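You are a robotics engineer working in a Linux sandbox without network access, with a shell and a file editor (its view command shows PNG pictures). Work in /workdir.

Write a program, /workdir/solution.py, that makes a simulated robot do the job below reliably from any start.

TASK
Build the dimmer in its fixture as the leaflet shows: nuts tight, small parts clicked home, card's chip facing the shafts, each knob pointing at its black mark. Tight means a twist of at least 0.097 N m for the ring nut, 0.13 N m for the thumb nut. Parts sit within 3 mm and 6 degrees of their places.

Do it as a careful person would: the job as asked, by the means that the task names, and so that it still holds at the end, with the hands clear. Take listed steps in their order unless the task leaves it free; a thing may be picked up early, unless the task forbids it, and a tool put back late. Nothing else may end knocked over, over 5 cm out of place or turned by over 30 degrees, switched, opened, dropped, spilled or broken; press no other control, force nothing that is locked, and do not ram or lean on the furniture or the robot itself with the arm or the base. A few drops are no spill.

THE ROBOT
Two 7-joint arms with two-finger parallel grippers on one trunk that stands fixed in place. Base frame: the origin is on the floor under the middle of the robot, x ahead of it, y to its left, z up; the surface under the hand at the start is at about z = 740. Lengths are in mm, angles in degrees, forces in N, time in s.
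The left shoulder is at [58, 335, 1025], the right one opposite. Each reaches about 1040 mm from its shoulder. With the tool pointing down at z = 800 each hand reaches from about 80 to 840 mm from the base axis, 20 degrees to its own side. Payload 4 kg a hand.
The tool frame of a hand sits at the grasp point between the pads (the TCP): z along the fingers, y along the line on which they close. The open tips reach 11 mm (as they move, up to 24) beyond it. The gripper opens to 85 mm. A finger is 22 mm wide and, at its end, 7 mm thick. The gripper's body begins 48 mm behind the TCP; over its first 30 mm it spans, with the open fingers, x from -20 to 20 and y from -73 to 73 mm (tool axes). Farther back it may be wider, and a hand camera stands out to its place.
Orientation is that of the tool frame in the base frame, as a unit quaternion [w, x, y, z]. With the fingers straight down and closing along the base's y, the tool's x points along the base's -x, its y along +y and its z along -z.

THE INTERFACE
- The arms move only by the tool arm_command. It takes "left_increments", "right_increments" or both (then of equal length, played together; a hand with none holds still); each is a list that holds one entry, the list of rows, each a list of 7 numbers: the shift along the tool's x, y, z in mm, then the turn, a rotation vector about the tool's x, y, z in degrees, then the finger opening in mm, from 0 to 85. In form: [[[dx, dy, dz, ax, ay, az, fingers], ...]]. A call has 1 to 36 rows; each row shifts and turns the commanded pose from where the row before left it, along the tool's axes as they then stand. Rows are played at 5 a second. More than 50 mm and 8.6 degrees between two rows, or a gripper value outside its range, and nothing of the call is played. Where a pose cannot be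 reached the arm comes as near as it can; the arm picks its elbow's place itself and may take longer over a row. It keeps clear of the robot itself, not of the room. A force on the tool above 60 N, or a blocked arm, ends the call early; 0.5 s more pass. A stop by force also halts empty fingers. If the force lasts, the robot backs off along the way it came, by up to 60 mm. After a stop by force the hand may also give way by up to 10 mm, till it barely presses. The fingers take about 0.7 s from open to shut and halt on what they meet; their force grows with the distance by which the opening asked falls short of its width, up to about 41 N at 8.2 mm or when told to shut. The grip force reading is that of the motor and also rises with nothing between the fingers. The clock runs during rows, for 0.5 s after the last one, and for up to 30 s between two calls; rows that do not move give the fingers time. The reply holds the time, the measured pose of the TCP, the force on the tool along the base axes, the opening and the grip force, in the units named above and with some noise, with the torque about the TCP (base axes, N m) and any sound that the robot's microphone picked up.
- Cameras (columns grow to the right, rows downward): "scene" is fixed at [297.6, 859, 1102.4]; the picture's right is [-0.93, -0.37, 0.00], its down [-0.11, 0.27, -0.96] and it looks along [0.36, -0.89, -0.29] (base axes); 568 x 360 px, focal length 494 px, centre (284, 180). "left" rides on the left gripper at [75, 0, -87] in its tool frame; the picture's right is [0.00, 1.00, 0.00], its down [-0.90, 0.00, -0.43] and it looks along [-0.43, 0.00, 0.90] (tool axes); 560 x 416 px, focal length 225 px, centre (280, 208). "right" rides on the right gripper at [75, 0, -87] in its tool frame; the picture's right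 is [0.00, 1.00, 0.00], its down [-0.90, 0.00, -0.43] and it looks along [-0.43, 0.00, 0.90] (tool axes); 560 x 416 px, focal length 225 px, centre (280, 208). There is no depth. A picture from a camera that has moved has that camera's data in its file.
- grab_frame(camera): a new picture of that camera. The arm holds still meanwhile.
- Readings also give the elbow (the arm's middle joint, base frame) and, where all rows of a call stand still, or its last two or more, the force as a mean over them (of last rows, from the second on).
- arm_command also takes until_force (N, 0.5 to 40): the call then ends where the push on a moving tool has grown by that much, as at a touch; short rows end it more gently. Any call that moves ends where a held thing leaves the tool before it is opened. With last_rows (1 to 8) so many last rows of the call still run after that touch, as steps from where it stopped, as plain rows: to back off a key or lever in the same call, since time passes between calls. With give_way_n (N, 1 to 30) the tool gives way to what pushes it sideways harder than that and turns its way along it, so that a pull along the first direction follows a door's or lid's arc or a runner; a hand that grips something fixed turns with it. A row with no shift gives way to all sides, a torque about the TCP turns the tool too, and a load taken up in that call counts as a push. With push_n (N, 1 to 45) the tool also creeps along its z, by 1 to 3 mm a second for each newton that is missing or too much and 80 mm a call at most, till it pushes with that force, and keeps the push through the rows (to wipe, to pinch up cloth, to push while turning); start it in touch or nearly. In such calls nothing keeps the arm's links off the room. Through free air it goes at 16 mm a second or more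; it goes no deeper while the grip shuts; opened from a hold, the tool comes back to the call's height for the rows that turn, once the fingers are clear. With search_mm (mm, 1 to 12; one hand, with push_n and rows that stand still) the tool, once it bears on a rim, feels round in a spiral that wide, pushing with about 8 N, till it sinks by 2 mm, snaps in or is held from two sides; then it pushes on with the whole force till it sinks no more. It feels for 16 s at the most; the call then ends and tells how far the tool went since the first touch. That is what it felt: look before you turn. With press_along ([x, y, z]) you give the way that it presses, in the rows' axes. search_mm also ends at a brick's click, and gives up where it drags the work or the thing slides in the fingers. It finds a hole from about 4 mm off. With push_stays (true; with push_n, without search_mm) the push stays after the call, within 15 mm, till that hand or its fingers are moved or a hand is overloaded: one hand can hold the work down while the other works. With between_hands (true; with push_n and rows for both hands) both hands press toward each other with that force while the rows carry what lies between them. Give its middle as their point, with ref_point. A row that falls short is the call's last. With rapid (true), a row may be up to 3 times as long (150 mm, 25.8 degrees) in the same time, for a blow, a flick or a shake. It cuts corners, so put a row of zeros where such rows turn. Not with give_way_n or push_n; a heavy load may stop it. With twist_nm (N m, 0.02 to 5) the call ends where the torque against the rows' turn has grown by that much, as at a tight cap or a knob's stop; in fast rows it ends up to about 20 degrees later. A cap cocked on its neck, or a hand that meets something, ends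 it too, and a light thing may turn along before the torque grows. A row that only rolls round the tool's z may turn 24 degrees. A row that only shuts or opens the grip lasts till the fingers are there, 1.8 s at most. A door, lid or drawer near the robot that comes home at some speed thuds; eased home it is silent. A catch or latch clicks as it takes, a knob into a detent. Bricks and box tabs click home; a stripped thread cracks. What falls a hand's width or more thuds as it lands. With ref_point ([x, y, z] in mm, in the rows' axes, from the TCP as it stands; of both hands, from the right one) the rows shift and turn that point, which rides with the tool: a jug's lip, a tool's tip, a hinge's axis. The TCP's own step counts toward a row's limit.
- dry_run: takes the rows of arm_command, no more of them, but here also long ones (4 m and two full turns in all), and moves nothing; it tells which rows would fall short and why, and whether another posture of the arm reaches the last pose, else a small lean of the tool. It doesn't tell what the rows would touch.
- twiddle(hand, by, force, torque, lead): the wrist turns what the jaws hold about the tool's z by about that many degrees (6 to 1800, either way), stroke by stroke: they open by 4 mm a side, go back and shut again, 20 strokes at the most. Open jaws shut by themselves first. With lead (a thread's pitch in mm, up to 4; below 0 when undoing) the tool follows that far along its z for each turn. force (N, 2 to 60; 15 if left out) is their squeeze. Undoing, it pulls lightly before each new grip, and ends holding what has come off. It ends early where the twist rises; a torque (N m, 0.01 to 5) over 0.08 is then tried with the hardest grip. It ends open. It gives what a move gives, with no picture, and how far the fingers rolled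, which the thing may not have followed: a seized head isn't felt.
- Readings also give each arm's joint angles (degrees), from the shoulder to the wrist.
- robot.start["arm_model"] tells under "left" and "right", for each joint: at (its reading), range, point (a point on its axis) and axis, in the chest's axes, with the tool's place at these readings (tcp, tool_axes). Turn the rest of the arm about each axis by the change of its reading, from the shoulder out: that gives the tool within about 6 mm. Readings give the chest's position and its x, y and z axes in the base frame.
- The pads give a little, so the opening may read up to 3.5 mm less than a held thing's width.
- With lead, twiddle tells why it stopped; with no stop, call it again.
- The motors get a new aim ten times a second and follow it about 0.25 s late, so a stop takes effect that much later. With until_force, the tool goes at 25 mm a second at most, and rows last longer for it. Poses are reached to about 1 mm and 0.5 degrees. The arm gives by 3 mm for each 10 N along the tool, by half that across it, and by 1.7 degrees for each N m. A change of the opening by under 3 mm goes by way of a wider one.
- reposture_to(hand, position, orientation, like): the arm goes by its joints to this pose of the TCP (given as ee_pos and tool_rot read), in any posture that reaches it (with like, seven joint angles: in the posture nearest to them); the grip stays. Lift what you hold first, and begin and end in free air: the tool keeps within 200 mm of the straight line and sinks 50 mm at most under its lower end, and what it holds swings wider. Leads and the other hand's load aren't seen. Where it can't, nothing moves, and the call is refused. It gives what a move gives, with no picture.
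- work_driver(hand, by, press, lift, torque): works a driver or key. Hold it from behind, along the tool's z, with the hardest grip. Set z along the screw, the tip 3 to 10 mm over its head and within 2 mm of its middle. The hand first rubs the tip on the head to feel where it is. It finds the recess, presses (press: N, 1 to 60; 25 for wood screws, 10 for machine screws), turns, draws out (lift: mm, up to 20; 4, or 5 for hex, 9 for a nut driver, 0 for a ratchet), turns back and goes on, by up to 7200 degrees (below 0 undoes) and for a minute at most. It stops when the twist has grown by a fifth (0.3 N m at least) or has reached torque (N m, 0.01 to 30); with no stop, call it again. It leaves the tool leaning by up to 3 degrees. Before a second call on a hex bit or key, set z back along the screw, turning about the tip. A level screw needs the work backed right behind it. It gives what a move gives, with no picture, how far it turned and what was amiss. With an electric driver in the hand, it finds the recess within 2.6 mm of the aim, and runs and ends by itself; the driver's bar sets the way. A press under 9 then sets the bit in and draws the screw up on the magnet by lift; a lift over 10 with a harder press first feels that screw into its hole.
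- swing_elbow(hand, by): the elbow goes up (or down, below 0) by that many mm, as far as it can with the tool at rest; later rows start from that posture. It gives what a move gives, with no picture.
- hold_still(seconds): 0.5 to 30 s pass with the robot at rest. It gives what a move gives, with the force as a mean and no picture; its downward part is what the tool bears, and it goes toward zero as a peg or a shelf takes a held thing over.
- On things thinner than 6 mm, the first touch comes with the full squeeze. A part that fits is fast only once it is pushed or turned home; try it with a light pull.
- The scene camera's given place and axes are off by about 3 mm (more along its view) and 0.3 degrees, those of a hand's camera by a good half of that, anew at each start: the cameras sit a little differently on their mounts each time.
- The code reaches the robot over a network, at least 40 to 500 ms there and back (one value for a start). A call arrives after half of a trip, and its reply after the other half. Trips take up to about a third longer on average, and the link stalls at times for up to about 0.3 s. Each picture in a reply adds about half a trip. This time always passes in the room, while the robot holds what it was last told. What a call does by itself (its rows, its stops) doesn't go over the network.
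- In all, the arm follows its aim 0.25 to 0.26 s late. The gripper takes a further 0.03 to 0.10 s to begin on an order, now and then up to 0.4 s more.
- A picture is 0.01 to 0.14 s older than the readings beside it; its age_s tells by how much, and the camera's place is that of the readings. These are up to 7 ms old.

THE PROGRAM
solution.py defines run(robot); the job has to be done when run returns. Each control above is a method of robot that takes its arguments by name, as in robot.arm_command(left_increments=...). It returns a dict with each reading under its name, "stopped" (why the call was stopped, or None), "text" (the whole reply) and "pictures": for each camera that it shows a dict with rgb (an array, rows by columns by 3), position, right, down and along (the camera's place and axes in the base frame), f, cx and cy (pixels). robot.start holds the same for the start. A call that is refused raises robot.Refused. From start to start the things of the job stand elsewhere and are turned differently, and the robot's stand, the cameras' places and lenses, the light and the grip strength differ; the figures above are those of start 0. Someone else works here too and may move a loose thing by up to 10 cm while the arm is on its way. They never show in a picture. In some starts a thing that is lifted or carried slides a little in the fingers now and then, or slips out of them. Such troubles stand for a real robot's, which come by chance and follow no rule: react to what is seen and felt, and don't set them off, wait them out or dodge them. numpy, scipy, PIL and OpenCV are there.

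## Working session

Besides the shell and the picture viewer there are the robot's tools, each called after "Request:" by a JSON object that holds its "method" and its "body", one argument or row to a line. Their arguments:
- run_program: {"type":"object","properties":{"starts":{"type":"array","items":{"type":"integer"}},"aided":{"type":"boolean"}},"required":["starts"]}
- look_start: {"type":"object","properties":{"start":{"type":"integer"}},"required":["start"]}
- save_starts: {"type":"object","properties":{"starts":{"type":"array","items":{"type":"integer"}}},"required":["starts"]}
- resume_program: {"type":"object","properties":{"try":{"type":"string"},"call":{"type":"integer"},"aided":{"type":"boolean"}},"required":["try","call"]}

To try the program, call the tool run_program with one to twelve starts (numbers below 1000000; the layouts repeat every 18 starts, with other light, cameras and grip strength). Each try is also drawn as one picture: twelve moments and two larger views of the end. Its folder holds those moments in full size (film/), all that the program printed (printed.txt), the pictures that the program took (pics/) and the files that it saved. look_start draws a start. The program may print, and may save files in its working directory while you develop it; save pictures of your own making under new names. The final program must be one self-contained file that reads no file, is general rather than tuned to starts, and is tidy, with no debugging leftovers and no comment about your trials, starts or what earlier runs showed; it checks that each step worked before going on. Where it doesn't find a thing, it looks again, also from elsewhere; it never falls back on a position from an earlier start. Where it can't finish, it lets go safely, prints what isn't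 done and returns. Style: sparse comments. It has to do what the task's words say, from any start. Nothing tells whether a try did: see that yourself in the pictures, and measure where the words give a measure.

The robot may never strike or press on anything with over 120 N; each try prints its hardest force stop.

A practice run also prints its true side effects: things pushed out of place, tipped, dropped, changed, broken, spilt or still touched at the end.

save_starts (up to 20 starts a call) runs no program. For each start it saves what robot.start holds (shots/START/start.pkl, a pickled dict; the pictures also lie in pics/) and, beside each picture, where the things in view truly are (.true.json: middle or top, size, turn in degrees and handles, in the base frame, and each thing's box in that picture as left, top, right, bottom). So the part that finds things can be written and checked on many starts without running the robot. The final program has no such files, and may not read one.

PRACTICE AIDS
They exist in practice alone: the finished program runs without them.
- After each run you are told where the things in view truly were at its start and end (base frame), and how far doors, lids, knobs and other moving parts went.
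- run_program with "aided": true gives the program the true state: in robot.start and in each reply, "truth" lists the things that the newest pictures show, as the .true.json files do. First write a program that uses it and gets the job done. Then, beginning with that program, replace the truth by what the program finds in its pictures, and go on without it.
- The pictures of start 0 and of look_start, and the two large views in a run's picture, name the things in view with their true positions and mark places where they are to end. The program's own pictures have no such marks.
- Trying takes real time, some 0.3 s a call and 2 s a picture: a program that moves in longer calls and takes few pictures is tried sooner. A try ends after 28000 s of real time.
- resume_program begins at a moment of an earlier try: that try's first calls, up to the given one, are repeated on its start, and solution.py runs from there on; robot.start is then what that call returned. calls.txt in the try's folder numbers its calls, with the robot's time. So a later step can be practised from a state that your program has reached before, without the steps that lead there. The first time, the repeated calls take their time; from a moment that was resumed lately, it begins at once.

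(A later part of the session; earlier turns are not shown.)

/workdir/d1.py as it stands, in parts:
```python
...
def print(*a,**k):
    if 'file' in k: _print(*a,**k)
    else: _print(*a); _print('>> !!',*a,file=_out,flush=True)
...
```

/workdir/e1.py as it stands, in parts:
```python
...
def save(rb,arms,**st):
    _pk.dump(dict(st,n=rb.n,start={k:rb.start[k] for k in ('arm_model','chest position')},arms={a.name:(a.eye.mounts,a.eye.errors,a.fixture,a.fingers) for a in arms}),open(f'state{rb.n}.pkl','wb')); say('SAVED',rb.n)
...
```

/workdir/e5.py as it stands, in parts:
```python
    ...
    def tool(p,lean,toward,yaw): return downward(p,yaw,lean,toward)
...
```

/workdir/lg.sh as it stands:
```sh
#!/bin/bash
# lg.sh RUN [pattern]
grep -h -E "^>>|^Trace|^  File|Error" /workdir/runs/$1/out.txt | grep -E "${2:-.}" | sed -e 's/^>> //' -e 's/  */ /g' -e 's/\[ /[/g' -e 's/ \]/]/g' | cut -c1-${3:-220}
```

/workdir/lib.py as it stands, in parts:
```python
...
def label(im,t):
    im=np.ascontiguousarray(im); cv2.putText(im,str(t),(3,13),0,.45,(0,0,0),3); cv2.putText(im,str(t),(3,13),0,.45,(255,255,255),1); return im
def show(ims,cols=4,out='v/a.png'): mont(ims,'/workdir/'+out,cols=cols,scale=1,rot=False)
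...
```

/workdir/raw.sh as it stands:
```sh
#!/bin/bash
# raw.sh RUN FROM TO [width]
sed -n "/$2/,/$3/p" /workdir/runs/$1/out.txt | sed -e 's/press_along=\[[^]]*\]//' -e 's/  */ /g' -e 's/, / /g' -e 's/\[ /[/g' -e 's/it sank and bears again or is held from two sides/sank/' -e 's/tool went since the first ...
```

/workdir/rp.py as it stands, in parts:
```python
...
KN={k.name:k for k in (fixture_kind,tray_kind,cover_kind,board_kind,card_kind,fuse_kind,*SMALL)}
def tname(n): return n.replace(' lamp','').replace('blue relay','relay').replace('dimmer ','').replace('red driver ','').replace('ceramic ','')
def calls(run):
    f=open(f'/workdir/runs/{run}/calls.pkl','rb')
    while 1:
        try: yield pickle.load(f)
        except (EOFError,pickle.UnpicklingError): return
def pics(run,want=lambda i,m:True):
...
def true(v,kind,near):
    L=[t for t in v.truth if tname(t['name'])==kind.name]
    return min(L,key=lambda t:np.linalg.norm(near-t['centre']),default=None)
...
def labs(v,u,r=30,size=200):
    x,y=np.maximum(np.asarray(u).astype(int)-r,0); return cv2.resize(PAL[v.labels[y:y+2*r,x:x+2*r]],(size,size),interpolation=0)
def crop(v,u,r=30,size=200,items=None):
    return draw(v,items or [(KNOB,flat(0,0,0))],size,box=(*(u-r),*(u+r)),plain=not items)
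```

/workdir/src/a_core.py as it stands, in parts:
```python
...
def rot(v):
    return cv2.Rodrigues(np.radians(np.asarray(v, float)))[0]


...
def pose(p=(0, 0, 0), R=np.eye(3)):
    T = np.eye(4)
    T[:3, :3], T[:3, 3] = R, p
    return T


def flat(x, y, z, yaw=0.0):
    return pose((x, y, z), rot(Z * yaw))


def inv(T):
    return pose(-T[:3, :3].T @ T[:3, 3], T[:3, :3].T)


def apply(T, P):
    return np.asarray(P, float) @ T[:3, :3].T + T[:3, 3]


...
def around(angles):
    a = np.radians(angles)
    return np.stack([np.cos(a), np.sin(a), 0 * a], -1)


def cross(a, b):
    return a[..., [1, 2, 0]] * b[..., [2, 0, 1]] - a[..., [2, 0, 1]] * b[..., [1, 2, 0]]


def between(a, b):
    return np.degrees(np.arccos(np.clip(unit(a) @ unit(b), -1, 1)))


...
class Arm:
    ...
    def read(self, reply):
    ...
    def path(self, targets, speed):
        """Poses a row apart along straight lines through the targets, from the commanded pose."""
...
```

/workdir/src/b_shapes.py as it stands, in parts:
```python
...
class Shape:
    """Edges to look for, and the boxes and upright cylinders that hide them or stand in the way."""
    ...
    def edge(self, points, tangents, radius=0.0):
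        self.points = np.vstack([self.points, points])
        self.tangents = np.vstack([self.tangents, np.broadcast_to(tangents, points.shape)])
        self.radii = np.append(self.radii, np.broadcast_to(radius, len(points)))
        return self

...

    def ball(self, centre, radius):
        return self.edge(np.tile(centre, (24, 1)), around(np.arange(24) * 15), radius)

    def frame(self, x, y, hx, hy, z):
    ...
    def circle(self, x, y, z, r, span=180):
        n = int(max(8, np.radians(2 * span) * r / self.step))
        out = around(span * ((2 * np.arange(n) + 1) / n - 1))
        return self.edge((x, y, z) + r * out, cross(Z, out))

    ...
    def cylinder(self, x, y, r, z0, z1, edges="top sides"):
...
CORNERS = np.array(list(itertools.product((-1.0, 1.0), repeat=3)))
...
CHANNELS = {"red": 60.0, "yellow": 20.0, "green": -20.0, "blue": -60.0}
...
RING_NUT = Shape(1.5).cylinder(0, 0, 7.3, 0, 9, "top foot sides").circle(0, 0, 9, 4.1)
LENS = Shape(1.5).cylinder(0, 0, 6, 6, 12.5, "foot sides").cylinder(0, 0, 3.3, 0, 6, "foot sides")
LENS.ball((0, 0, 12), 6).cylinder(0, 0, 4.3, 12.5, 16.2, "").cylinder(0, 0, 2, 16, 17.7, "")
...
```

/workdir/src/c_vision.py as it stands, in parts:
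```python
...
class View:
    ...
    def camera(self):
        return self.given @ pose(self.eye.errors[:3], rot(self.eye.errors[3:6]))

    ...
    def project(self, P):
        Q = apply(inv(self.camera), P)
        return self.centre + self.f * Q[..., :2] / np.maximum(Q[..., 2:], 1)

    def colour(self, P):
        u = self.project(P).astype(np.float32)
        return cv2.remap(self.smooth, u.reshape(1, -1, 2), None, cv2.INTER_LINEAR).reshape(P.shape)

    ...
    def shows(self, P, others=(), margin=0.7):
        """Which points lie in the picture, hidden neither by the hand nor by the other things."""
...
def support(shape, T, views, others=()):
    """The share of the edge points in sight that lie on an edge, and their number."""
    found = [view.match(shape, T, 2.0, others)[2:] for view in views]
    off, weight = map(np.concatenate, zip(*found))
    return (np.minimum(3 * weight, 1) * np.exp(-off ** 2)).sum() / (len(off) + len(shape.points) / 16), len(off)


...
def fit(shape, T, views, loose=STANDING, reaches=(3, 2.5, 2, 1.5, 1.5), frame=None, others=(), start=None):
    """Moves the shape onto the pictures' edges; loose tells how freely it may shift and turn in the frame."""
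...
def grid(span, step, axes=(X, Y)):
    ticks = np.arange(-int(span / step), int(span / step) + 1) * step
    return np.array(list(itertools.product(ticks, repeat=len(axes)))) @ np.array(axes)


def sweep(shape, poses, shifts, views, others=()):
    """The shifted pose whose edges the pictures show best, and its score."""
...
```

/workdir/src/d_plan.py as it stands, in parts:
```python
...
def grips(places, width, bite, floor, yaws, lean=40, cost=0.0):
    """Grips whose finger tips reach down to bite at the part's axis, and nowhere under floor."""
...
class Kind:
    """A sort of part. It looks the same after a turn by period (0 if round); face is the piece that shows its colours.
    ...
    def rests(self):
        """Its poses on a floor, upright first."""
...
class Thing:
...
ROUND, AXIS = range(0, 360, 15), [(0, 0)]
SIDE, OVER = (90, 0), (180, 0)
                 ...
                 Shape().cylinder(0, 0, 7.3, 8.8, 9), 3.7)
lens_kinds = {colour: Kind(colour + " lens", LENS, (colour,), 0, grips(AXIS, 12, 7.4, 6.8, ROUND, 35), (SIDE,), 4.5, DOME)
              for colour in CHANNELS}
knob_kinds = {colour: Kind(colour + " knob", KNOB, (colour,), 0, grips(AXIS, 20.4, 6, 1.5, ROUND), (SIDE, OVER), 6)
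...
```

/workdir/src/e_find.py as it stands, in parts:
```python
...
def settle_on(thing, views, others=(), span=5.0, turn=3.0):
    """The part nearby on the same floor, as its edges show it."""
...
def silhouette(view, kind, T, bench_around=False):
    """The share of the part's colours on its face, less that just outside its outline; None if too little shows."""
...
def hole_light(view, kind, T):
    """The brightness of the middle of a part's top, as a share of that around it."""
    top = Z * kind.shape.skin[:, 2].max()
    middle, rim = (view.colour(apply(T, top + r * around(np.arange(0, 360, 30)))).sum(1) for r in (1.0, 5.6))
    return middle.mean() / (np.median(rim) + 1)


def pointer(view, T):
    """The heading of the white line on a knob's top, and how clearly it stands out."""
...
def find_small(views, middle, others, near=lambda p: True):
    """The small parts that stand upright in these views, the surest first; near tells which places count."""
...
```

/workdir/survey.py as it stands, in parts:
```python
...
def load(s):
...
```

View /workdir/v/a.png

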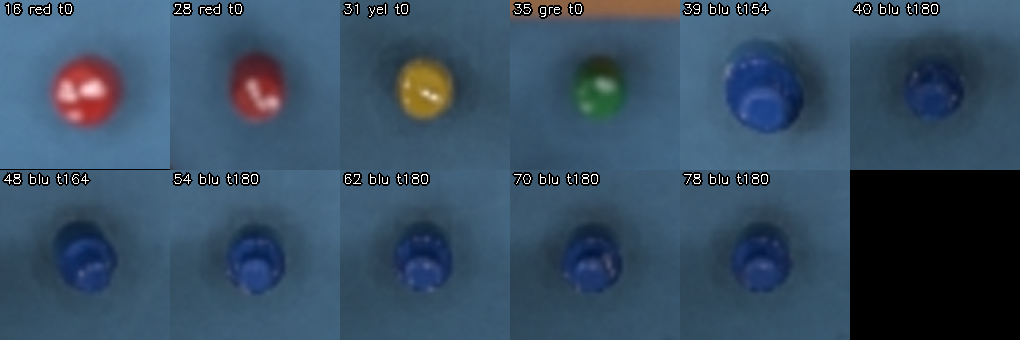

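```bash
cd /workdir && cat > t38.py <<'E'
from rp import *
out=[]
for run in sorted(os.listdir('runs')):
    if run[:3] not in('015','016','018') or not os.path.exists(f'runs/{run}/calls.pkl'): continue
    for v in pics(run,lambda i,m:m['caller'][-1] in('look_closely','look_round') or 'survey' in m['caller']):
        for t in v.truth:
            if 'lens' in t['name']:
                c=np.array(t['centre']); u=v.project(c); d=np.linalg.norm(c-v.camera[:3,3])
                if d<260 and c[2]<760 and (u>20).all() and (u<v.size-20).all() and v.shows(c+CORNERS*8).all():
                    x,y=np.rint(u).astype(int)
                    out.append(dict(run=run,i=v.i,name=tname(t['name']),c=c,tilt=t['tilt'],d=d,off=between(v.camera[:3,3]-c,Z),caller=v.caller[-1]))
pickle.dump(out,open('/tmp/lens.pkl','wb')); print(len(out),sum(o['tilt']>20 for o in out))
E
timeout 500 python t38.py; cat > t39.py <<'E'
from rp import *
L=pickle.load(open('/tmp/lens.pkl','rb')); R=[]
def gloss(view,T):
    white=view.colour(apply(T,Z*12+grid(4.6,0.4)[np.linalg.norm(grid(4.6,0.4),axis=1)<4.6])).min(1)
    return (np.percentile(white,96)-np.percentile(white,30))
for run in sorted({o['run'] for o in L}):
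    I={o['i'] for o in L if o['run']==run}
    for v in pics(run,lambda i,m:i in I):
        for o in L:
            if o['run']==run and o['i']==v.i:
                k=KN[o['name']]; res=[]
                for rest in (np.eye(4),pose((0,0,17.8),rot(Y*180))):
                    T=flat(*o['c'][:2],740)@rest
                    T=sweep(LENS,[T],grid(3,.6),[v])[0]; T=fit(LENS,T,[v],(20,20,0,0,0,0),(2,1.5,1.5))
                    face=k.face; k.face=None; s=silhouette(v,k,T) or 0; k.face=face
                    res+=[support(LENS,T,[v])[0],s]
                    if len(res)==2: g=gloss(v,T)
                R.append((o['tilt']>20,o['d'],o['off'],res[0]-res[2],res[1]-res[3],g,'rygb'.index(o['name'][0])))
R=np.array(R,float); np.save('/tmp/lensR.npy',R)
for inv_ in (0,1):
    for near in (1,0):
        S=R[(R[:,0]==inv_)&((R[:,1]<175)==near)]
        print('inverted' if inv_ else 'upright','near' if near else 'far',len(S))
        for j,n in ((2,'off'),(3,'dsup'),(4,'dsil'),(5,'gloss')):
            if len(S): print('   ',n,np.percentile(S[:,j],[0,2,10,50,90,100]))
E
timeout 500 python t39.py
```

```text
280 39
upright near 58
    off [ 2.94  4.2  12.39 24.85 26.81 50.15]
    dsup [-0.07 -0.06  0.02  0.11  0.19  0.35]
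    dsil [-0.19 -0.1  -0.05  0.    0.13  0.36]
    gloss [ 39.63  42.85  64.01 100.67 136.74 153.27]
upright far 183
    off [ 0.51  2.17  5.35 22.78 43.85 60.62]
    dsup [-0.27 -0.06  0.01  0.12  0.23  0.34]
    dsil [-0.44 -0.09 -0.02  0.    0.15  0.45]
    gloss [  0.7   25.33  41.68  81.69 114.55 172.84]
inverted near 21
    off [17.   19.97 24.67 41.67 49.   49.1 ]
    dsup [-0.15 -0.13 -0.06  0.05  0.1   0.14]
    dsil [-0.07 -0.06 -0.04 -0.    0.04  0.05]
    gloss [12.98 13.47 16.26 21.02 55.6  88.79]
inverted far 18
    off [ 0.71  1.53  3.73 12.27 35.54 61.97]
    dsup [-0.19 -0.16 -0.08  0.04  0.16  0.18]
    dsil [-0.08 -0.06 -0.02  0.    0.03  0.04]
    gloss [ 9.95 10.92 19.66 51.91 77.72 88.24]
```

```bash
cd /workdir && cat > t40.py <<'E'
from rp import *
L=pickle.load(open('/tmp/lens.pkl','rb')); R=np.load('/tmp/lensR.npy')
L=[o for run in sorted({o['run'] for o in L}) for o in L if o['run']==run]
print({(o['run'],o['name']) for o in L if o['tilt']>20})
pick=[k for k in np.argsort(-R[:,5]) if R[k,0]][:32:2]+[k for k in np.argsort(R[:,5]) if not R[k,0]][:16]
ims={}
for run in {L[k]['run'] for k in pick}:
    I={L[k]['i'] for k in pick if L[k]['run']==run}
    for v in pics(run,lambda i,m:i in I):
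        for k in pick:
            o=L[k]
            if o['run']==run and o['i']==v.i: ims[k]=label(crop(v,v.project(o['c']),2600/o['d'],130),f"t{o['tilt']} g{R[k,5]:.0f} o{o['off']:.0f} d{o['d']:.0f}")
show([ims[k] for k in pick],8)
E
timeout 500 python t40.py
```

```text
{('016_start2', 'blue lens'), ('016_start5', 'yellow lens'), ('016_start7', 'yellow lens'), ('016_start2', 'yellow lens'), ('018_start5', 'blue lens'), ('016_start7', 'red lens'), ('016_start11', 'red lens'), ('016_start2', 'red lens'), ('016_start5', 'blue lens'), ('016_start11', 'blue lens')}
```

View /workdir/v/a.png

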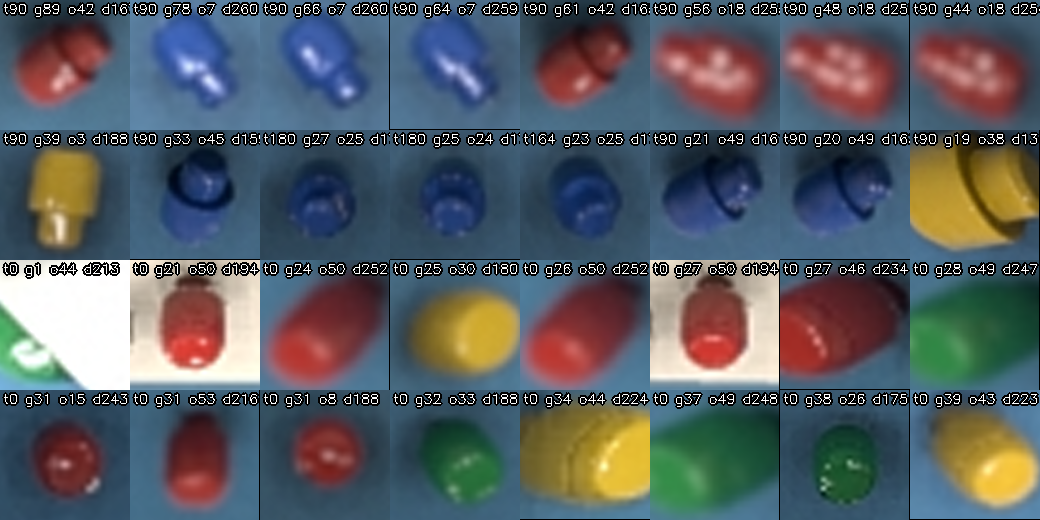

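```bash
cd /workdir && cat > t41.py <<'E'
from rp import *
L=pickle.load(open('/tmp/lens.pkl','rb'))
L=[o for o in L if 20<o['tilt']<100]; L.sort(key=lambda o:o['d']); seen=set(); P=[]
for o in L:
    k=(o['run'],o['name'],round(o['off']/8))
    if k not in seen: seen.add(k); P.append(o)
ims=[]
for o in P[:8]:
    v=next(pics(o['run'],lambda i,m:i==o['i'])); k=KN[o['name']]
    best=max((settle_on(Thing(k,flat(*o['c'][:2],740,y)@k.rests[1],fall=1),[v],(),2.5,12) for y in range(0,360,24)),key=lambda t:t.score*(silhouette(v,k,t.pose) or 0))
    print(o['run'],o['name'],o['c'],best.score,apply(best.pose,Z*9))
    u=v.project(o['c']); r=3000/o['d']*(1+o['off']/100)
    ims+=[crop(v,u,r,250),crop(v,u,r,250,[(LENS,best.pose)])]
show(ims,4)
E
timeout 500 python t41.py
```

```text
016_start2 yellow lens [ 789. -312.  746.] 0.6412214685493471 [ 789.59 -312.23  745.8 ]
016_start5 blue lens [ 743. -425.  746.] 0.7500236882590079 [ 742.73 -424.43  745.8 ]
016_start2 blue lens [ 727. -244.  746.] 0.6936837790291344 [ 727.65 -244.24  745.8 ]
016_start2 yellow lens [ 789. -312.  746.] 0.6330108060912731 [ 789.29 -312.02  745.8 ]
016_start7 red lens [ 533. -241.  746.] 0.7381972828819784 [ 533.51 -241.28  745.8 ]
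016_start11 blue lens [ 624. -113.  746.] 0.6441128805658641 [ 624.53 -112.66  745.8 ]
016_start5 yellow lens [ 888. -142.  746.] 0.5651114091957127 [ 888.04 -141.66  745.8 ]
016_start7 yellow lens [863. -97. 746.] 0.6773570634947651 [863.72 -97.14 745.8 ]
```

View /workdir/v/a.png

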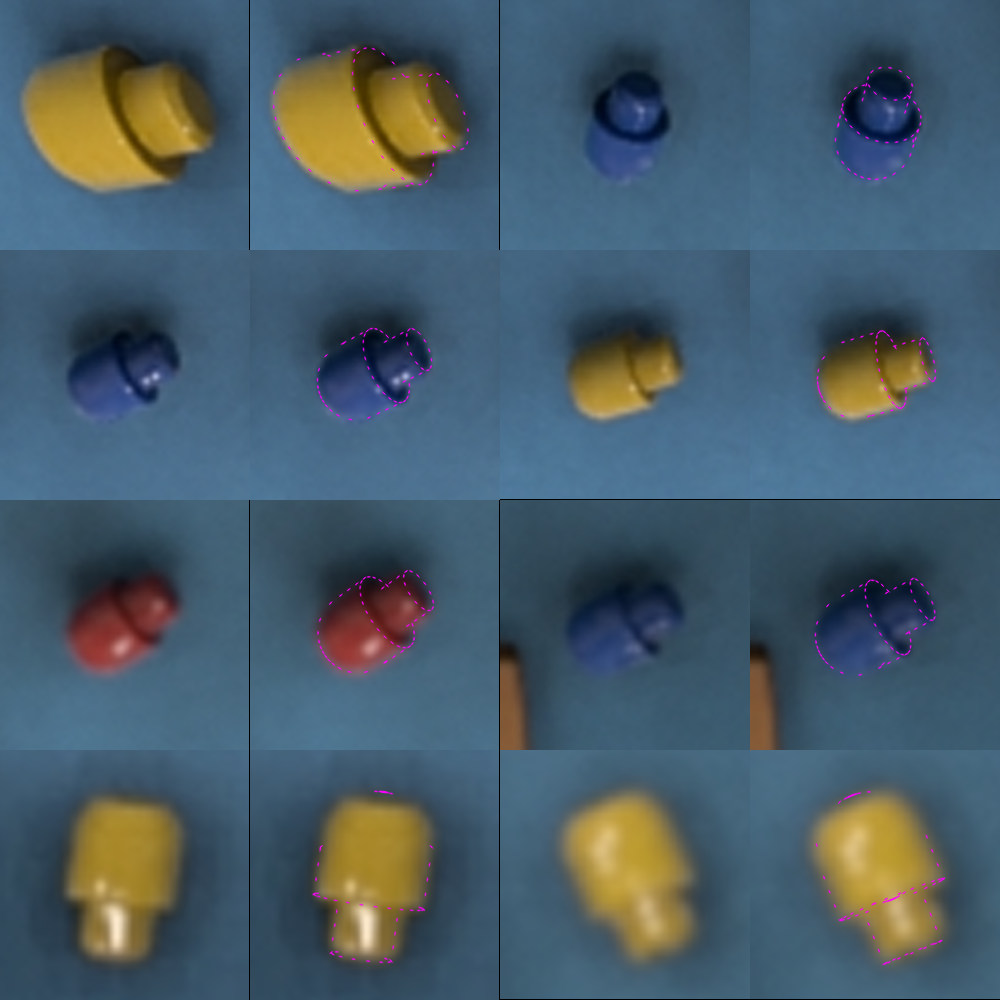

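```bash
cd /workdir && cat > t42.py <<'E'
from rp import *
L=pickle.load(open('/tmp/lens.pkl','rb')); L=[o for o in L if o['d']<200]
D=[]
for run in sorted({o['run'] for o in L}):
    I={o['i'] for o in L if o['run']==run}
    for v in pics(run,lambda i,m:i in I):
        for o in L:
            if o['run']==run and o['i']==v.i and (o['tilt']>20 or o['off']>28 or len(D)%3==0 or 1):
                k=KN[o['name']]
                if 20<o['tilt']<100: th=max((settle_on(Thing(k,flat(*o['c'][:2],740,y)@k.rests[1],fall=1),[v],(),2.5,12) for y in range(0,360,24)),key=lambda t:t.score*(silhouette(v,k,t.pose) or 0)); T=th.pose; G=th.ground
                else: G=flat(*o['c'][:2],740); T=G@(np.eye(4) if o['tilt']<20 else pose((0,0,17.9),rot(Y*180)))
                v.smooth; v.truth=None; v.meta=None
                D.append((v,o,T,G))
print(len(D),sum(o['tilt']>20 for v,o,T,G in D))
def mk(p):
    rs,rf,rh,rm,rt,zt,tube=p
    s=Shape(1.5).cylinder(0,0,rs,0.4,6,"sides").circle(0,0,0,rf).cylinder(0,0,rm,6,zt,"sides").circle(0,0,6,rh).cylinder(0,0,rt+tube*0.6,zt,zt+tube-.1,"")
    out=around(np.arange(24)*15)
    for sg in(-1,1): s.edge(Z*zt+rt*out,cross(Z,out),sg*tube)
    return s
S=[d for d in D if d[1]['tilt']>20]+[d for d in D if d[1]['tilt']<20][::3]
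def score(sh,refit=False):
    tot=0
    for n,(v,o,T,G) in enumerate(S):
        if refit: T2=fit(sh,T,[v],(20,20,0,0,0,20*(20<o['tilt']<100)),(2,1.5,1.5),frame=G); S[n]=(v,o,T2,T2@inv(T)@G); T=T2
        tot+=support(sh,T,[v])[0]
    return tot/len(S)
print('old',score(LENS,True))
p=np.array([3.7,3.4,6,5.8,3.4,15.6,2.3])
for it in range(3):
    best=score(mk(p),True)
    for j in range(7):
        for d in(-.2,.2):
            while 1:
                q=p.copy(); q[j]+=d; s=score(mk(q))
                if s>best+2e-4: best,p=s,q
                else: break
    print(best,p,flush=True)
E
timeout 560 python -u t42.py
```

```text
148 27
old 0.6568580516397551
0.6300108887680652 [ 3.7  3.   5.8  5.8  2.2 15.6  2.3]
0.6811571559926661 [ 3.7  2.8  5.8  5.8  2.2 15.4  2.3]
0.689033595712714 [ 3.7  2.8  5.8  5.8  2.2 15.4  2.3]
```

```bash
cd /workdir && python - <<'E'
def sub(p, old, new, n=1):
    s=open(p).read(); assert s.count(old)==n,(p,old,s.count(old)); open(p,'w').write(s.replace(old,new))
B='src/b_shapes.py'
sub(B,'''    def ball(self, centre, radius):
        return self.edge(np.tile(centre, (24, 1)), around(np.arange(24) * 15), radius)
''','''    def shoulder(self, z, r, rounding):
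        out = around(np.arange(24) * 15)
        return self.edge(Z * z + r * out, cross(Z, out), rounding).edge(Z * z + r * out, cross(Z, out), -rounding)
''')
s=open(B).read()
old=s[s.index('LENS = Shape(1.5)'):s.index('KNOB = ')]
sub(B,old,'''LENS = Shape(1.5).cylinder(0, 0, 3.6, 0, 6, "sides").circle(0, 0, 0, 3.3).cylinder(0, 0, 5.85, 6, 15, "foot sides")
LENS.shoulder(15.4, 3.1, 2.5).cylinder(0, 0, 4.7, 15, 17.8, "")
DOME = Shape().cylinder(0, 0, 5.7, 14.9, 15).cylinder(0, 0, 4.7, 15, 17.8)
''')
sub('src/d_plan.py','''lens_kinds = {colour: Kind(colour + " lens", LENS, (colour,), 0, grips(AXIS, 12, 7.4, 6.8, ROUND, 35), (SIDE,), 4.5, DOME)
              for colour in CHANNELS}''','''lens_kinds = {colour: Kind(colour + " lens", LENS, (colour,), 0, grips(AXIS, 12, 7.4, 6.8, ROUND, 35), (SIDE, OVER),
                           4.5, DOME) for colour in CHANNELS}''')
E
cat > t41.py <<'E'
from rp import *
L=pickle.load(open('/tmp/lens.pkl','rb')); L.sort(key=lambda o:o['d'])
def pick(c,n,step=8):
    seen=set(); P=[]
    for o in L:
        k=(o['name'],round(o['off']/step))
        if c(o) and k not in seen: seen.add(k); P.append(o)
    return P[:n]
ims=[]
for o in pick(lambda o:20<o['tilt']<100 and o['off']<40,4)+pick(lambda o:o['tilt']>100,3)+pick(lambda o:o['tilt']<20 and o['off']>30,5)+pick(lambda o:o['tilt']<20 and o['off']<30,3):
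    v=next(pics(o['run'],lambda i,m:i==o['i'])); k=KN[o['name']]; f=0 if o['tilt']<20 else 1 if o['tilt']<100 else 2
    best=max((settle_on(Thing(k,flat(*o['c'][:2],740,y)@k.rests[f],fall=f),[v],(),2.5,12*(f==1)) for y in range(0,360,24 if f==1 else 360)),key=lambda t:t.score*(silhouette(v,k,t.pose) or 0))
    u=v.project(o['c']); r=3000/o['d']*(1+o['off']/100)
    ims+=[crop(v,u,r,170),label(crop(v,u,r,170,[(LENS,best.pose)]),f'{best.score:.2f} t{o["tilt"]}')]
show(ims,6)
E
timeout 500 python t41.py
```

```text
(no output)
```

View /workdir/v/a.png

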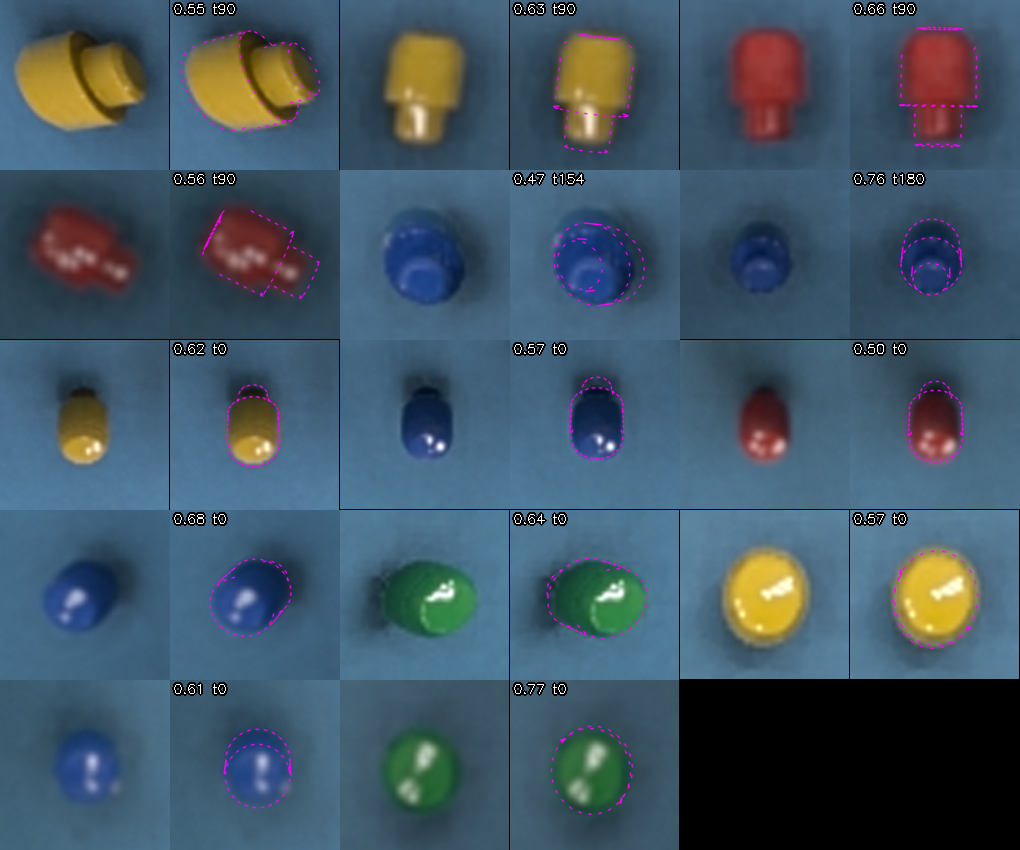

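```bash
cd /workdir && sed -i "s/R.append((o\['tilt'\]>20,/R.append((-1 if 20<o['tilt']<100 else o['tilt']>100,/; s/Z\*12+grid/Z*16.5+grid/" t39.py && cat >> t39.py <<'E'
print(R[R[:,0]==1][:,1:6].round(2)); S=R[(R[:,0]==0)&(R[:,1]<175)]; print(S[np.argsort(S[:,3])[:8]][:,1:].round(2))
E
timeout 500 python t39.py
```

```text
upright near 58
    off [ 2.94  4.2  12.39 24.85 26.81 50.15]
    dsup [-0.22 -0.19 -0.04  0.05  0.11  0.25]
    dsil [-0.69 -0.66 -0.1  -0.    0.04  0.39]
    gloss [ 36.49  44.74  56.98  95.82 131.93 145.56]
upright far 183
    off [ 0.51  2.17  5.35 22.78 43.85 60.62]
    dsup [-0.24 -0.13 -0.02  0.07  0.17  0.26]
    dsil [-0.31 -0.1  -0.03  0.    0.19  0.49]
    gloss [ 19.58  26.65  45.26  77.74 113.38 155.18]
inverted near 5
    off [17.   17.59 19.97 24.67 24.88 24.92]
    dsup [-0.06 -0.06 -0.05 -0.02  0.04  0.06]
    dsil [-0.04 -0.03 -0.02  0.02  0.04  0.05]
    gloss [14.87 15.18 16.39 19.09 24.9  28.64]
inverted far 2
    off [17.39 17.53 18.12 21.04 23.95 24.68]
    dsup [0.01 0.01 0.02 0.03 0.04 0.04]
    dsil [-0.02 -0.02 -0.01  0.    0.02  0.02]
    gloss [10.5  10.73 11.63 16.16 20.68 21.81]
[[164.52  17.     0.06  -0.04  28.64]
 [177.46  17.39   0.01   0.02  10.5 ]
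 [175.58  24.68   0.04  -0.02  21.81]
 [174.68  24.67   0.01   0.    14.87]
 [173.91  24.43  -0.06   0.03  18.67]
 [174.04  24.92  -0.03   0.05  19.29]
 [173.78  24.82  -0.02   0.02  19.09]]
[[169.82  26.38  -0.22  -0.69  77.37   2.  ]
 [170.9   26.42  -0.2   -0.67  92.02   2.  ]
 [170.9   26.81  -0.12  -0.59  75.74   2.  ]
 [167.24  13.05  -0.08   0.    95.96   0.  ]
 [170.79  26.81  -0.06  -0.53  47.79   2.  ]
 [161.9   18.96  -0.05  -0.07  92.49   3.  ]
 [171.31  19.62  -0.04  -0.01 136.72   1.  ]
 [168.6   21.27  -0.03  -0.01 134.13   0.  ]]
```

```bash
cd /workdir && ./lg.sh 018_start3 | grep -v "^survey\|^shows\|^cal" | awk '1;/==== red lens/{exit}' | cut -c1-150; ./lg.sh 018_start3 '!!|====|insert|press_home|aimed|STOP|END' 110 | awk '/==== red lens/,0' | cut -c1-90
```

```text
layout 3 {'skip': ('nut',)}
==== board t= 47.0 call 18 01:06:11 cpu=4
plan ('board', 878, 247, 75) cost=6.3 left w=16.5 lean=20
hover left board 0.5s [0.35 -0.2 -0. -0.12] s=0.72 fall=0 TRUE d=[0.2 -0.5 -0.4] yaw=-0 tilt=0
grasp left board [878.82 247.54 739.92] w=17.0 g=24.1 yaw=145 stretch=709
inhand [-0.52 -0.03 0.9] [0.04 0.34 -0.1] sup 0.64 170 TRUE d=[-0.5 -0.5 0.8] yaw=1 tilt=0
insert board False [0.41 0.69 -1.36] 16s
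==== relay t= 102.6 call 42 01:07:13 cpu=12
plan ('relay', 647, -53, 83) cost=6.2 left w=19.0 lean=10
hover left relay 0.5s [0.73 0.5 -0. -3.13] s=0.87 fall=0 TRUE d=[-0.4 -0.8 0.1] yaw=178 tilt=0
grasp left relay [647.38 -52.24 739.92] w=19.4 g=23.7 yaw=73 stretch=691
inhand [0. 0. 0.] [0. 0. 0.] sup 0.22 26 TRUE d=[0.9 -0.3 0.7] yaw=-180 tilt=0
insert relay True [-0.88 -0.55 -0.68] 18s
==== card t= 135.7 call 60 01:07:54 cpu=14
plan ('card', 766, -234, 100) cost=10.2 right w=3.6 lean=20
hover right card 0.3s [-0.04 -0.29 -0. -0.03] s=1.00 fall=0 TRUE d=[-1. 0.1 -0.4] yaw=-0 tilt=0
grasp right card [765.98 -235.14 743.92] w=3.5 g=20.2 yaw=270 stretch=707
inhand [0. 0. 0.] [0. 0. 0.] sup 0.34 29 TRUE d=[-0.8 -0.2 0.4] yaw=1 tilt=1
insert card True [-0.9 -0.32 -0.11] 17s
==== fuse t= 173.8 call 79 01:08:28 cpu=15
plan ('fuse', 765, -325, 100) cost=10.8 right w=32.0 lean=5
hover right fuse 0.4s [-0.4 0.12 -0. -0.05] s=1.00 fall=0 TRUE d=[-1.2 0. -0.2] yaw=-0 tilt=9
grasp right fuse [765.19 -325.03 755.22] w=32.1 g=24.0 yaw=180 stretch=679
inhand [0. 0. 0.] [0. 0. 0.] sup 0.56 30 TRUE d=[-0.8 -0.5 -0.2] yaw=0 tilt=8
insert fuse False [-0.88 -0.35 3.67] 15s
press_home fuse True
==== cover t= 221.8 call 104 01:09:42 cpu=16
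STOP plan 8s cost=29.0 left w=58.0 lean=50 [80.53 199.89 -0.22 0.01 -0.02 45.01]
plan ('cover', 898, -92, 79) cost=29.0 left w=58.0 lean=50
hover left cover 0.6s [-0.75 -1.88 0. 0.09] s=0.65 fall=0 TRUE d=[-0.3 2. 0.1] yaw=0 tilt=0
grasp left cover [898.26 -95.01 739.92] w=59.5 g=23.4 yaw=284 stretch=725
put_down left cover [820.45 190.17 739.92 -0. 0. 45.]
plan ('cover', 820, 190, 100) cost=4.5 left w=58.0 lean=15
hover left cover 0.5s [2.81 2.39 0. 0.06] s=0.84 fall=0 TRUE d=[0.3 -0.8 0.1] yaw=-0 tilt=0
grasp left cover [820.74 193.85 739.92] w=58.1 g=23.4 yaw=135 stretch=706
inhand [0.53 -0.02 -0.84] [0.11 -0.12 -0.41] sup 0.82 196 TRUE d=[0.1 -0.7 -0.8] yaw=-0 tilt=1
insert cover False [-0.33 0.72 0.38] 16s
==== red lens t= 301.9 call 132 01:11:32 cpu=26
==== red lens t= 301.9 call 132 01:11:32 cpu=26
STOP plan 39s cost=0.8 right w=12.0 lean=0 [-139.42 -220.14 -0.37 -0.01 -0.02 150.01]
insert red lens True [-0.57 -0.16 -1.26] 14s
==== yellow lens t= 400.3 call 161 01:13:56 cpu=70
STOP plan 56s cost=0.3 right w=12.0 lean=0 [-99.42 -220.13 -0.36 0.01 -0.02 60.01]
insert yellow lens False [-0.72 0.04 -0.97] 13s
press_home yellow lens True
==== green lens t= 512.9 call 198 01:16:41 cpu=132
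insert green lens True [-0.04 -0.81 -0.49] 14s
==== blue lens t= 555.1 call 217 01:17:19 cpu=136
insert blue lens False [0.1 -1.26 0.27] 15s
press_home blue lens True
==== red knob t= 602.7 call 241 01:17:57 cpu=139
insert red knob True [-0.1 -0.55 -0.66] 18s
==== yellow knob t= 660.9 call 266 01:18:47 cpu=146
insert yellow knob True [-0.33 -0.9 -1.08] 16s
==== green knob t= 696.7 call 283 01:19:18 cpu=147
insert green knob True [-1.35 0.09 -0.89] 15s
==== blue knob t= 920.6 call 349 01:23:55 cpu=219
insert blue knob True [-0.14 -0.25 -0.69] 13s
aimed red knob TRUE d=[0.3 -0.2 -0.2] yaw=0 tilt=0
aimed yellow knob TRUE d=[0.3 -0.2 -0.2] yaw=-1 tilt=0
aimed green knob TRUE d=[0.4 -0.2 -0.2] yaw=0 tilt=0
aimed blue knob TRUE d=[0.5 -0.2 -0.2] yaw=1 tilt=0
END 01:25:25 cpu=222
```

```bash
cd /workdir && for s in 1 5 7; do echo == $s; ./lg.sh 018_start$s '!!|insert|press_home|STOP|END' 100 | grep -v "blue lens\|point at" | tr '\n' ';' | sed 's/insert //g'; echo; done; ./raw.sh 018_start1 "==== fuse" "==== cover" 140 | tail -19
```

```text
== 1
board False [0.23 0.35 -1.26] 16s;relay True [0.37 0.48 -0.14] 19s;card True [0.21 0.84 -0.26] 14s;fuse False [-0.41 0.01 2.28] 16s;press_home fuse True;cover False [0.06 0.32 0.62] 22s;red lens True [-0.53 -0.16 0.] 14s;yellow lens True [0.25 -0.21 -0.62] 13s;green lens True [0.29 -0.03 -0.94] 12s;red knob True [0.04 -0.37 -0.51] 13s;yellow knob True [0.24 -0.32 -0.54] 16s;green knob True [0.39 0.01 -0.26] 15s;blue knob True [-0.02 -0.11 -0.48] 14s;END 01:16:56 cpu=37;
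== 5
STOP plan 2s cost=8.6 left w=16.5 lean=20 [-100.42 -179.64 -0.33 -0.02 -0.04 179.94];board False [0.66 0.22 -1.06] 15s;relay True [0.44 -0.21 -0.51] 14s;card True [0.03 -0.2 -0.16] 13s;fuse False [-0.63 0.4 3.22] 15s;press_home fuse True;cover False [0.79 1.48 -0.58] 17s;red lens True [-0.03 -0.2 0.] 12s;yellow lens True [0.04 -0.2 0.05] 17s;green lens True [0.44 0.14 -1.04] 14s;END 01:33:41 cpu=95;
== 7
board False [-0.53 -0.83 -0.98] 12s;relay True [-0.17 0.29 -1.07] 14s;card True [0.14 0.35 0.24] 13s;fuse False [-0.5 0.43 2.55] 15s;press_home fuse True;cover False [0.17 0.15 0.99] 20s;STOP plan 28s cost=0.0 right w=12.0 lean=0 [-100.13 -200.38 -0.32 -0.06 -0.04 -0.03];red lens True [-0.01 0.41 -0.89] 15s;yellow lens True [-0.53 0.43 -0.26] 13s;green lens True [0.09 -0.4 -0.04] 14s;red knob True [0.17 -0.37 -1.01] 14s;yellow knob True [0.28 -0.08 -1.07] 18s;green knob False [0.32 0.09 -0.23] 13s;press_home green knob True;blue knob True [-0.02 0.02 -0.49] 17s;!! gave up on the red knob; not done: turning the knobs to their marks;END 01:25:28 cpu=79;
 #87 arm r4 t=203.7 [661.4 -51.5 800.8] F[0.1 -0.2 0.7] w32.0 g22.7
 #88 arm r8 uf=4 t=205.8 [661.5 -50.6 793.7] F[-0.2 -0.9 1.2] w32.0 g22.4 STOP row 7: force [line]
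>> insert fuse False [-0.41 0.01 2.28] 16s
 #89 arm r2 t=207.1 [661.6 -51.9 793.7] F[0.1 -1.2 -0.1] w35.3 g0.0
 #90 arm r3 t=208.4 [661.8 -53.1 793.9] F[0.9 0.8 0.4] w36.1 g0.6
 #91 arm r8 t=210.6 [662.5 -53.7 838.8] F[-0.3 -0.3 0.4] w35.7 g0.0
 #92 arm r7 t=212.8 [652.8 -50.7 841.8] F[-0.5 -0.6 -0.3] w0.0 g18.1
 #93 arm r11 uf=5 t=215.7 [653.2 -51.2 806.7] F[0.3 -0.5 0.1] w0.0 g18.1
 #94 arm r4 uf=5 t=217.2 [653.2 -51.2 806.7] F[0.7 -0.1 -0.4] w0.0 g18.2
 #95 arm r4 uf=5 t=218.6 [652.3 -50.2 805.9] F[0.0 1.1 -0.4] w0.0 g18.7
 #96 arm r9 uf=3 t=220.9 [652.6 -50.0 798.9] F[-0.4 -0.4 1.0] w0.0 g18.1 STOP row 8: force [line]
 #97 arm r18 uf=26 t=224.9 [653.6 -49.6 795.3] F[-0.9 -0.6 3.1] w0.0 g13.6 STOP row 17: force [line] | heard: snap
 #98 arm r2 t=225.9 [652.6 -49.3 802.3] F[-0.3 0.5 0.6] w0.0 g17.9
 #99 arm r7 t=228.0 [652.3 -49.5 840.6] F[-0.1 -0.7 0.3] w0.0 g17.7
 #100 arm r2 t=229.4 [652.3 -49.5 840.5] F[0.1 1.1 -0.1] w39.8 g0.0
>> press_home fuse True
 #101 pic23
>> shows True TRUE d=[-0.5 1.1 -1.2] yaw=0 tilt=26
>> ==== cover t= 229.4 call 101 01:09:46 cpu=15
```

```bash
cd /workdir && ./lg.sh 018_start3 | awk '/==== red lens/,/==== green lens/' | cut -c1-150; ./lg.sh 018_start3 | awk '/==== green knob/,/==== blue knob/' | cut -c1-400; ./raw.sh 018_start3 "==== yellow lens" "==== green lens" 150 | tail -17 | head -14;  ./raw.sh 018_start7 "==== green knob" "==== blue knob" 150 | tail -19 | head -17
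```

```text
==== red lens t= 301.9 call 132 01:11:32 cpu=26
STOP plan 39s cost=0.8 right w=12.0 lean=0 [-139.42 -220.14 -0.37 -0.01 -0.02 150.01]
plan ('red lens', 600, -398, 92) cost=0.8 right w=12.0 lean=0
hover right red lens 0.4s [-1.11 0.12 -0. -0.] s=0.87 fall=0 TRUE d=[-0.9 -0.7 0.2] yaw=0 tilt=0
grasp right red lens [598.9 -398.32 739.92] w=12.0 g=23.8 yaw=135 stretch=546
put_down right red lens [601.66 -230.15 739.34 -0.02 0. 150.03]
plan ('red lens', 601, -230, 100) cost=13.7 left w=12.0 lean=10
hover left red lens 0.5s [1.69 -0.1 0.58 -150.03] s=0.75 fall=0 TRUE d=[-0.3 -0.8 0.2] yaw=0 tilt=0
grasp left red lens [600.25 -229.22 739.92] w=12.2 g=23.9 yaw=135 stretch=723
inhand [0. 0. 0.] [0. 0. 0.] sup 0.50 24 TRUE d=[-0.2 -0.2 0.8] yaw=0 tilt=3
insert red lens True [-0.57 -0.16 -1.26] 14s
shows True TRUE d=[-0. -0.5 -0.] yaw=0 tilt=0
==== yellow lens t= 400.3 call 161 01:13:56 cpu=70
STOP plan 56s cost=0.3 right w=12.0 lean=0 [-99.42 -220.13 -0.36 0.01 -0.02 60.01]
plan ('yellow lens', 577, -343, 95) cost=0.3 right w=12.0 lean=0
hover right yellow lens 0.5s [0.75 -0.39 -0. -0.] s=0.95 fall=0 TRUE d=[-0.5 0.6 0.2] yaw=0 tilt=0
grasp right yellow lens [578.5 -343.59 739.92] w=12.7 g=24.2 yaw=225 stretch=521
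put_down right yellow lens [641.66 -230.13 739.35 -0.02 -0.01 60.03]
plan ('yellow lens', 641, -230, 100) cost=14.7 left w=12.0 lean=20
hover left yellow lens 0.4s [1.45 -0.37 0.57 -60.03] s=0.81 fall=0 TRUE d=[-0.7 0.1 0.2] yaw=0 tilt=0
grasp left yellow lens [642.71 -229.06 739.92] w=12.0 g=24.0 yaw=120 stretch=705
inhand [0. 0. 0.] [0. 0. 0.] sup 0.52 27 TRUE d=[0.1 -0.6 1.5] yaw=0 tilt=0
insert yellow lens False [-0.72 0.04 -0.97] 13s
press_home yellow lens True
shows True TRUE d=[-0.9 -0.5 -0.] yaw=0 tilt=0
==== green lens t= 512.9 call 198 01:16:41 cpu=132
==== green knob t= 696.7 call 283 01:19:18 cpu=147
plan ('green knob', 666, 4, 91) cost=4.4 right w=20.4 lean=5
fallen green knob 12s ["('green knob', 667, 4, 80) TRUE d=[-1.1 -0. 0.1] yaw=-16 tilt=0"]
hover right green knob 13.3s [0.62 -0.15 -0. 15.15] s=0.80 fall=0 TRUE d=[-1.1 -0. 0.1] yaw=-16 tilt=0
plan ('green knob', 667, 4, 80) cost=3.8 right w=20.4 lean=15
hover right green knob 0.3s [0.12 -0.06 0. -16.01] s=0.83 fall=0 TRUE d=[-1.3 0. 0.1] yaw=0 tilt=0
plan ('green knob', 667, 3, 83) cost=4.4 right w=20.4 lean=5
fallen green knob 9s ["('green knob', 667, 3, 80) TRUE d=[-1. 0.2 0.1] yaw=170 tilt=0"]
hover right green knob 10.3s [-0.16 -0.17 -0. -169.77] s=0.81 fall=0 TRUE d=[-1. 0.2 0.1] yaw=170 tilt=0
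plan ('green knob', 667, 3, 80) cost=2.4 left w=20.4 lean=10
hover left green knob 0.5s [0.79 -0.78 0. 169.69] s=0.80 fall=0 TRUE d=[-0.2 -0.5 0.1] yaw=0 tilt=0
plan ('green knob', 666, 4, 79) cost=4.4 right w=20.4 lean=5
fallen green knob 10s ["('green knob', 667, 3, 80) TRUE d=[-1.2 0. 0.1] yaw=-55 tilt=0"]
hover right green knob 10.9s [1.04 -0.5 -0. 55.27] s=0.81 fall=0 TRUE d=[-1.2 0. 0.1] yaw=-55 tilt=0
plan ('green knob', 667, 3, 80) cost=2.1 right w=20.4 lean=5
hover right green knob 0.6s [-0.2 -0.09 0. -54.93] s=0.73 fall=0 TRUE d=[-1.2 0.3 0.1] yaw=0 tilt=0
plan ('green knob', 667, 3, 73) cost=4.4 right w=20.4 lean=5
fallen green knob 10s ["('green knob', 667, 3, 81, 'fall2') TRUE d=[-1.3 0.1 0.1] yaw=160 tilt=0"]
hover right green knob 11.0s [0.27 0.17 18. 0.] s=0.82 fall=2 TRUE d=[-1.3 0.1 0.1] yaw=160 tilt=0
plan ('green knob', 667, 3, 81, 'fall2') cost=5.2 left w=20.1 lean=165 then cost=2.2 right w=20.4 lean=0
fallen green knob 8s ["('green knob', 665, 4, 87) TRUE d=[-0. -0.5 0.1] yaw=-6 tilt=0"]
hover left green knob 8.8s [1.16 1.02 18. 0.] s=0.87 fall=0 TRUE d=[-0. -0.5 0.1] yaw=-6 tilt=0
plan ('green knob', 665, 4, 87) cost=4.2 right w=20.4 lean=15
hover right green knob 0.4s [0.92 -0.77 -0. -7.03] s=0.83 fall=0 TRUE d=[-1. 0.2 0.1] yaw=1 tilt=0
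grasp right green knob [666.94 3.82 739.92] w=21.0 g=24.0 yaw=133 stretch=677
inhand [0. 0. 0.] [0. 0. 0.] sup 0.54 46 TRUE d=[-0.4 0.3 0.9] yaw=-0 tilt=1
insert green knob True [-1.35 0.09 -0.89] 15s
shows True TRUE d=[0.4 -0.2 -0.2] yaw=0 tilt=0
==== blue knob t= 920.6 call 349 01:23:55 cpu=219
>> inhand [0. 0. 0.] [0. 0. 0.] sup 0.52 27 TRUE d=[0.1 -0.6 1.5] yaw=0 tilt=0
 #187 arm l6 t=492.6 [756.1 14.4 820.6] F[-1.3 0.3 0.2] w12.0 g23.2
 #188 arm l8 uf=4 t=494.8 [755.7 14.0 810.5] F[0.0 0.1 2.5] w12.0 g23.7
>> insert yellow lens False [-0.72 0.04 -0.97] 13s
 #189 arm l2 t=496.0 [755.4 14.0 810.4] F[0.0 -0.6 3.0] w17.3 g0.7
 #190 arm l8 t=498.2 [755.7 12.8 853.1] F[0.0 -0.2 0.2] w16.7 g0.0
 #191 arm l14 t=501.8 [753.2 13.8 865.1] F[0.3 0.0 -0.5] w0.0 g19.9
 #192 arm l11 uf=5 t=504.5 [755.4 13.3 831.2] F[0.6 -1.0 -0.8] w0.0 g19.3
 #193 arm l4 uf=5 t=505.9 [754.3 13.4 830.6] F[-0.1 -0.2 0.0] w0.0 g19.0
 #194 arm l9 uf=3 t=508.4 [754.6 13.7 819.4] F[-0.3 0.6 1.4] w0.0 g19.4 | heard: snap
 #195 arm l2 t=509.5 [754.4 12.3 825.3] F[0.2 0.0 0.0] w0.0 g19.3
 #196 arm l7 t=511.5 [754.5 12.8 866.0] F[0.7 -0.7 0.7] w0.0 g18.8
 #197 arm l2 t=512.9 [754.5 12.8 866.1] F[-0.4 0.0 0.6] w40.2 g0.0
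>> press_home yellow lens True
 #245 arm l5 uf=5 t=559.6 [630.7 19.1 848.1] F[-0.2 0.0 0.3] w20.7 g38.9
 #246 pic51
>> inhand [0. 0. 0.] [0. 0. 0.] sup 0.44 46 TRUE d=[-0.5 0.4 0.7] yaw=0 tilt=0
 #247 arm l5 t=561.4 [630.1 18.5 842.3] F[-0.3 0.0 0.1] w20.7 g38.7
 #248 arm l4 t=562.7 [630.9 18.8 841.9] F[-0.5 -0.2 0.0] w20.7 g39.0
 #249 arm l13 uf=4 t=565.9 [631.0 19.2 825.1] F[-0.8 -0.3 2.6] w20.7 g38.7
>> insert green knob False [0.32 0.09 -0.23] 13s
 #250 arm l2 t=567.1 [631.0 18.9 823.3] F[0.9 -0.6 0.5] w24.9 g0.0
 #251 arm l8 t=569.2 [630.9 19.3 866.7] F[0.0 0.5 0.0] w24.9 g0.0
 #252 arm l11 t=572.4 [630.3 20.1 882.4] F[-0.1 1.1 0.1] w0.0 g31.4
 #253 arm l10 uf=5 t=575.0 [630.4 19.6 848.0] F[-0.7 0.7 0.1] w0.0 g31.5
 #254 arm l9 uf=3 t=577.4 [630.8 20.0 837.5] F[-0.8 0.8 2.5] w0.0 g29.2
 #255 arm l2 t=578.4 [630.3 19.0 843.9] F[-0.6 -0.1 -0.7] w0.0 g31.5
 #256 arm l7 t=580.3 [630.4 19.5 881.6] F[0.8 -0.2 -0.8] w0.0 g31.1
 #257 arm l2 t=581.7 [630.3 19.4 881.6] F[-0.5 -0.2 -0.2] w39.9 g0.0
>> press_home green knob True
 #258 pic52
```

```bash
cd /workdir && cat > t43.py <<'E'
from rp import *
run=sys.argv[1]; k=KN[sys.argv[2]]; n0,n1=map(int,sys.argv[3:5]); ims=[]
for v in pics(run):
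    if n0<=v.n<=n1 and len(ims)<12:
        t=true(v,k,v.tool[:3,3])
        if t is None: continue
        c=np.array(t['centre']); u=v.project(c); T=flat(*c[:2],740)
        found=[x for x in find_small([v],v.F[:3,3],v.large,lambda p:np.linalg.norm(p[:2]-c[:2])<30)]
        print(v.i,v.n,v.caller[-1],[(x.kind.name,round(x.score,2)) for x in found],'sil',silhouette(v,k,T),'sup',support(k.shape,T,[v],v.large),'hole',hole_light(v,k,T),'ptr',pointer(v,T),'shows',v.shows(apply(T,[Z*18]),v.large))
        ims+=[label(crop(v,u,45,200,[(k.shape,T)]),v.i),labs(v,u,45,200)]
show(ims,6)
E
python t43.py 018_start3 "green knob" 283 300
```

```text
52 283 shows_part [] sil None sup (np.float64(0.5165020508652379), 7) hole 1.1334503 ptr (np.float64(170.51703023758154), np.float32(0.031061068)) shows [False]
53 286 look_closely [('green knob', np.float64(0.61))] sil 0.6469740634005764 sup (np.float64(0.4779780921536824), 60) hole 1.0573072 ptr (np.float64(-1.4170624080628988), np.float32(0.7358097)) shows [ True]
54 288 look_round [('green knob', np.float64(0.78))] sil 0.8272727272727273 sup (np.float64(0.4286498519358449), 59) hole 1.0103562 ptr (np.float64(-0.957954607778328), np.float32(0.7470169)) shows [ True]
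55 290 look_round [('green knob', np.float64(0.78))] sil 0.8340026773761714 sup (np.float64(0.4872448938306982), 59) hole 1.008632 ptr (np.float64(-1.6834756402835056), np.float32(0.709655)) shows [ True]
56 292 look_round [('green knob', np.float64(0.86))] sil 0.8233887082571293 sup (np.float64(0.3276533651346823), 59) hole 0.9847905 ptr (np.float64(-1.457961456133298), np.float32(0.65042317)) shows [ True]
57 294 look_closely [('green knob', np.float64(0.83))] sil 0.8691099476439791 sup (np.float64(0.5111945259145468), 59) hole 1.0272237 ptr (np.float64(-1.353925198947593), np.float32(0.70269424)) shows [ True]
```

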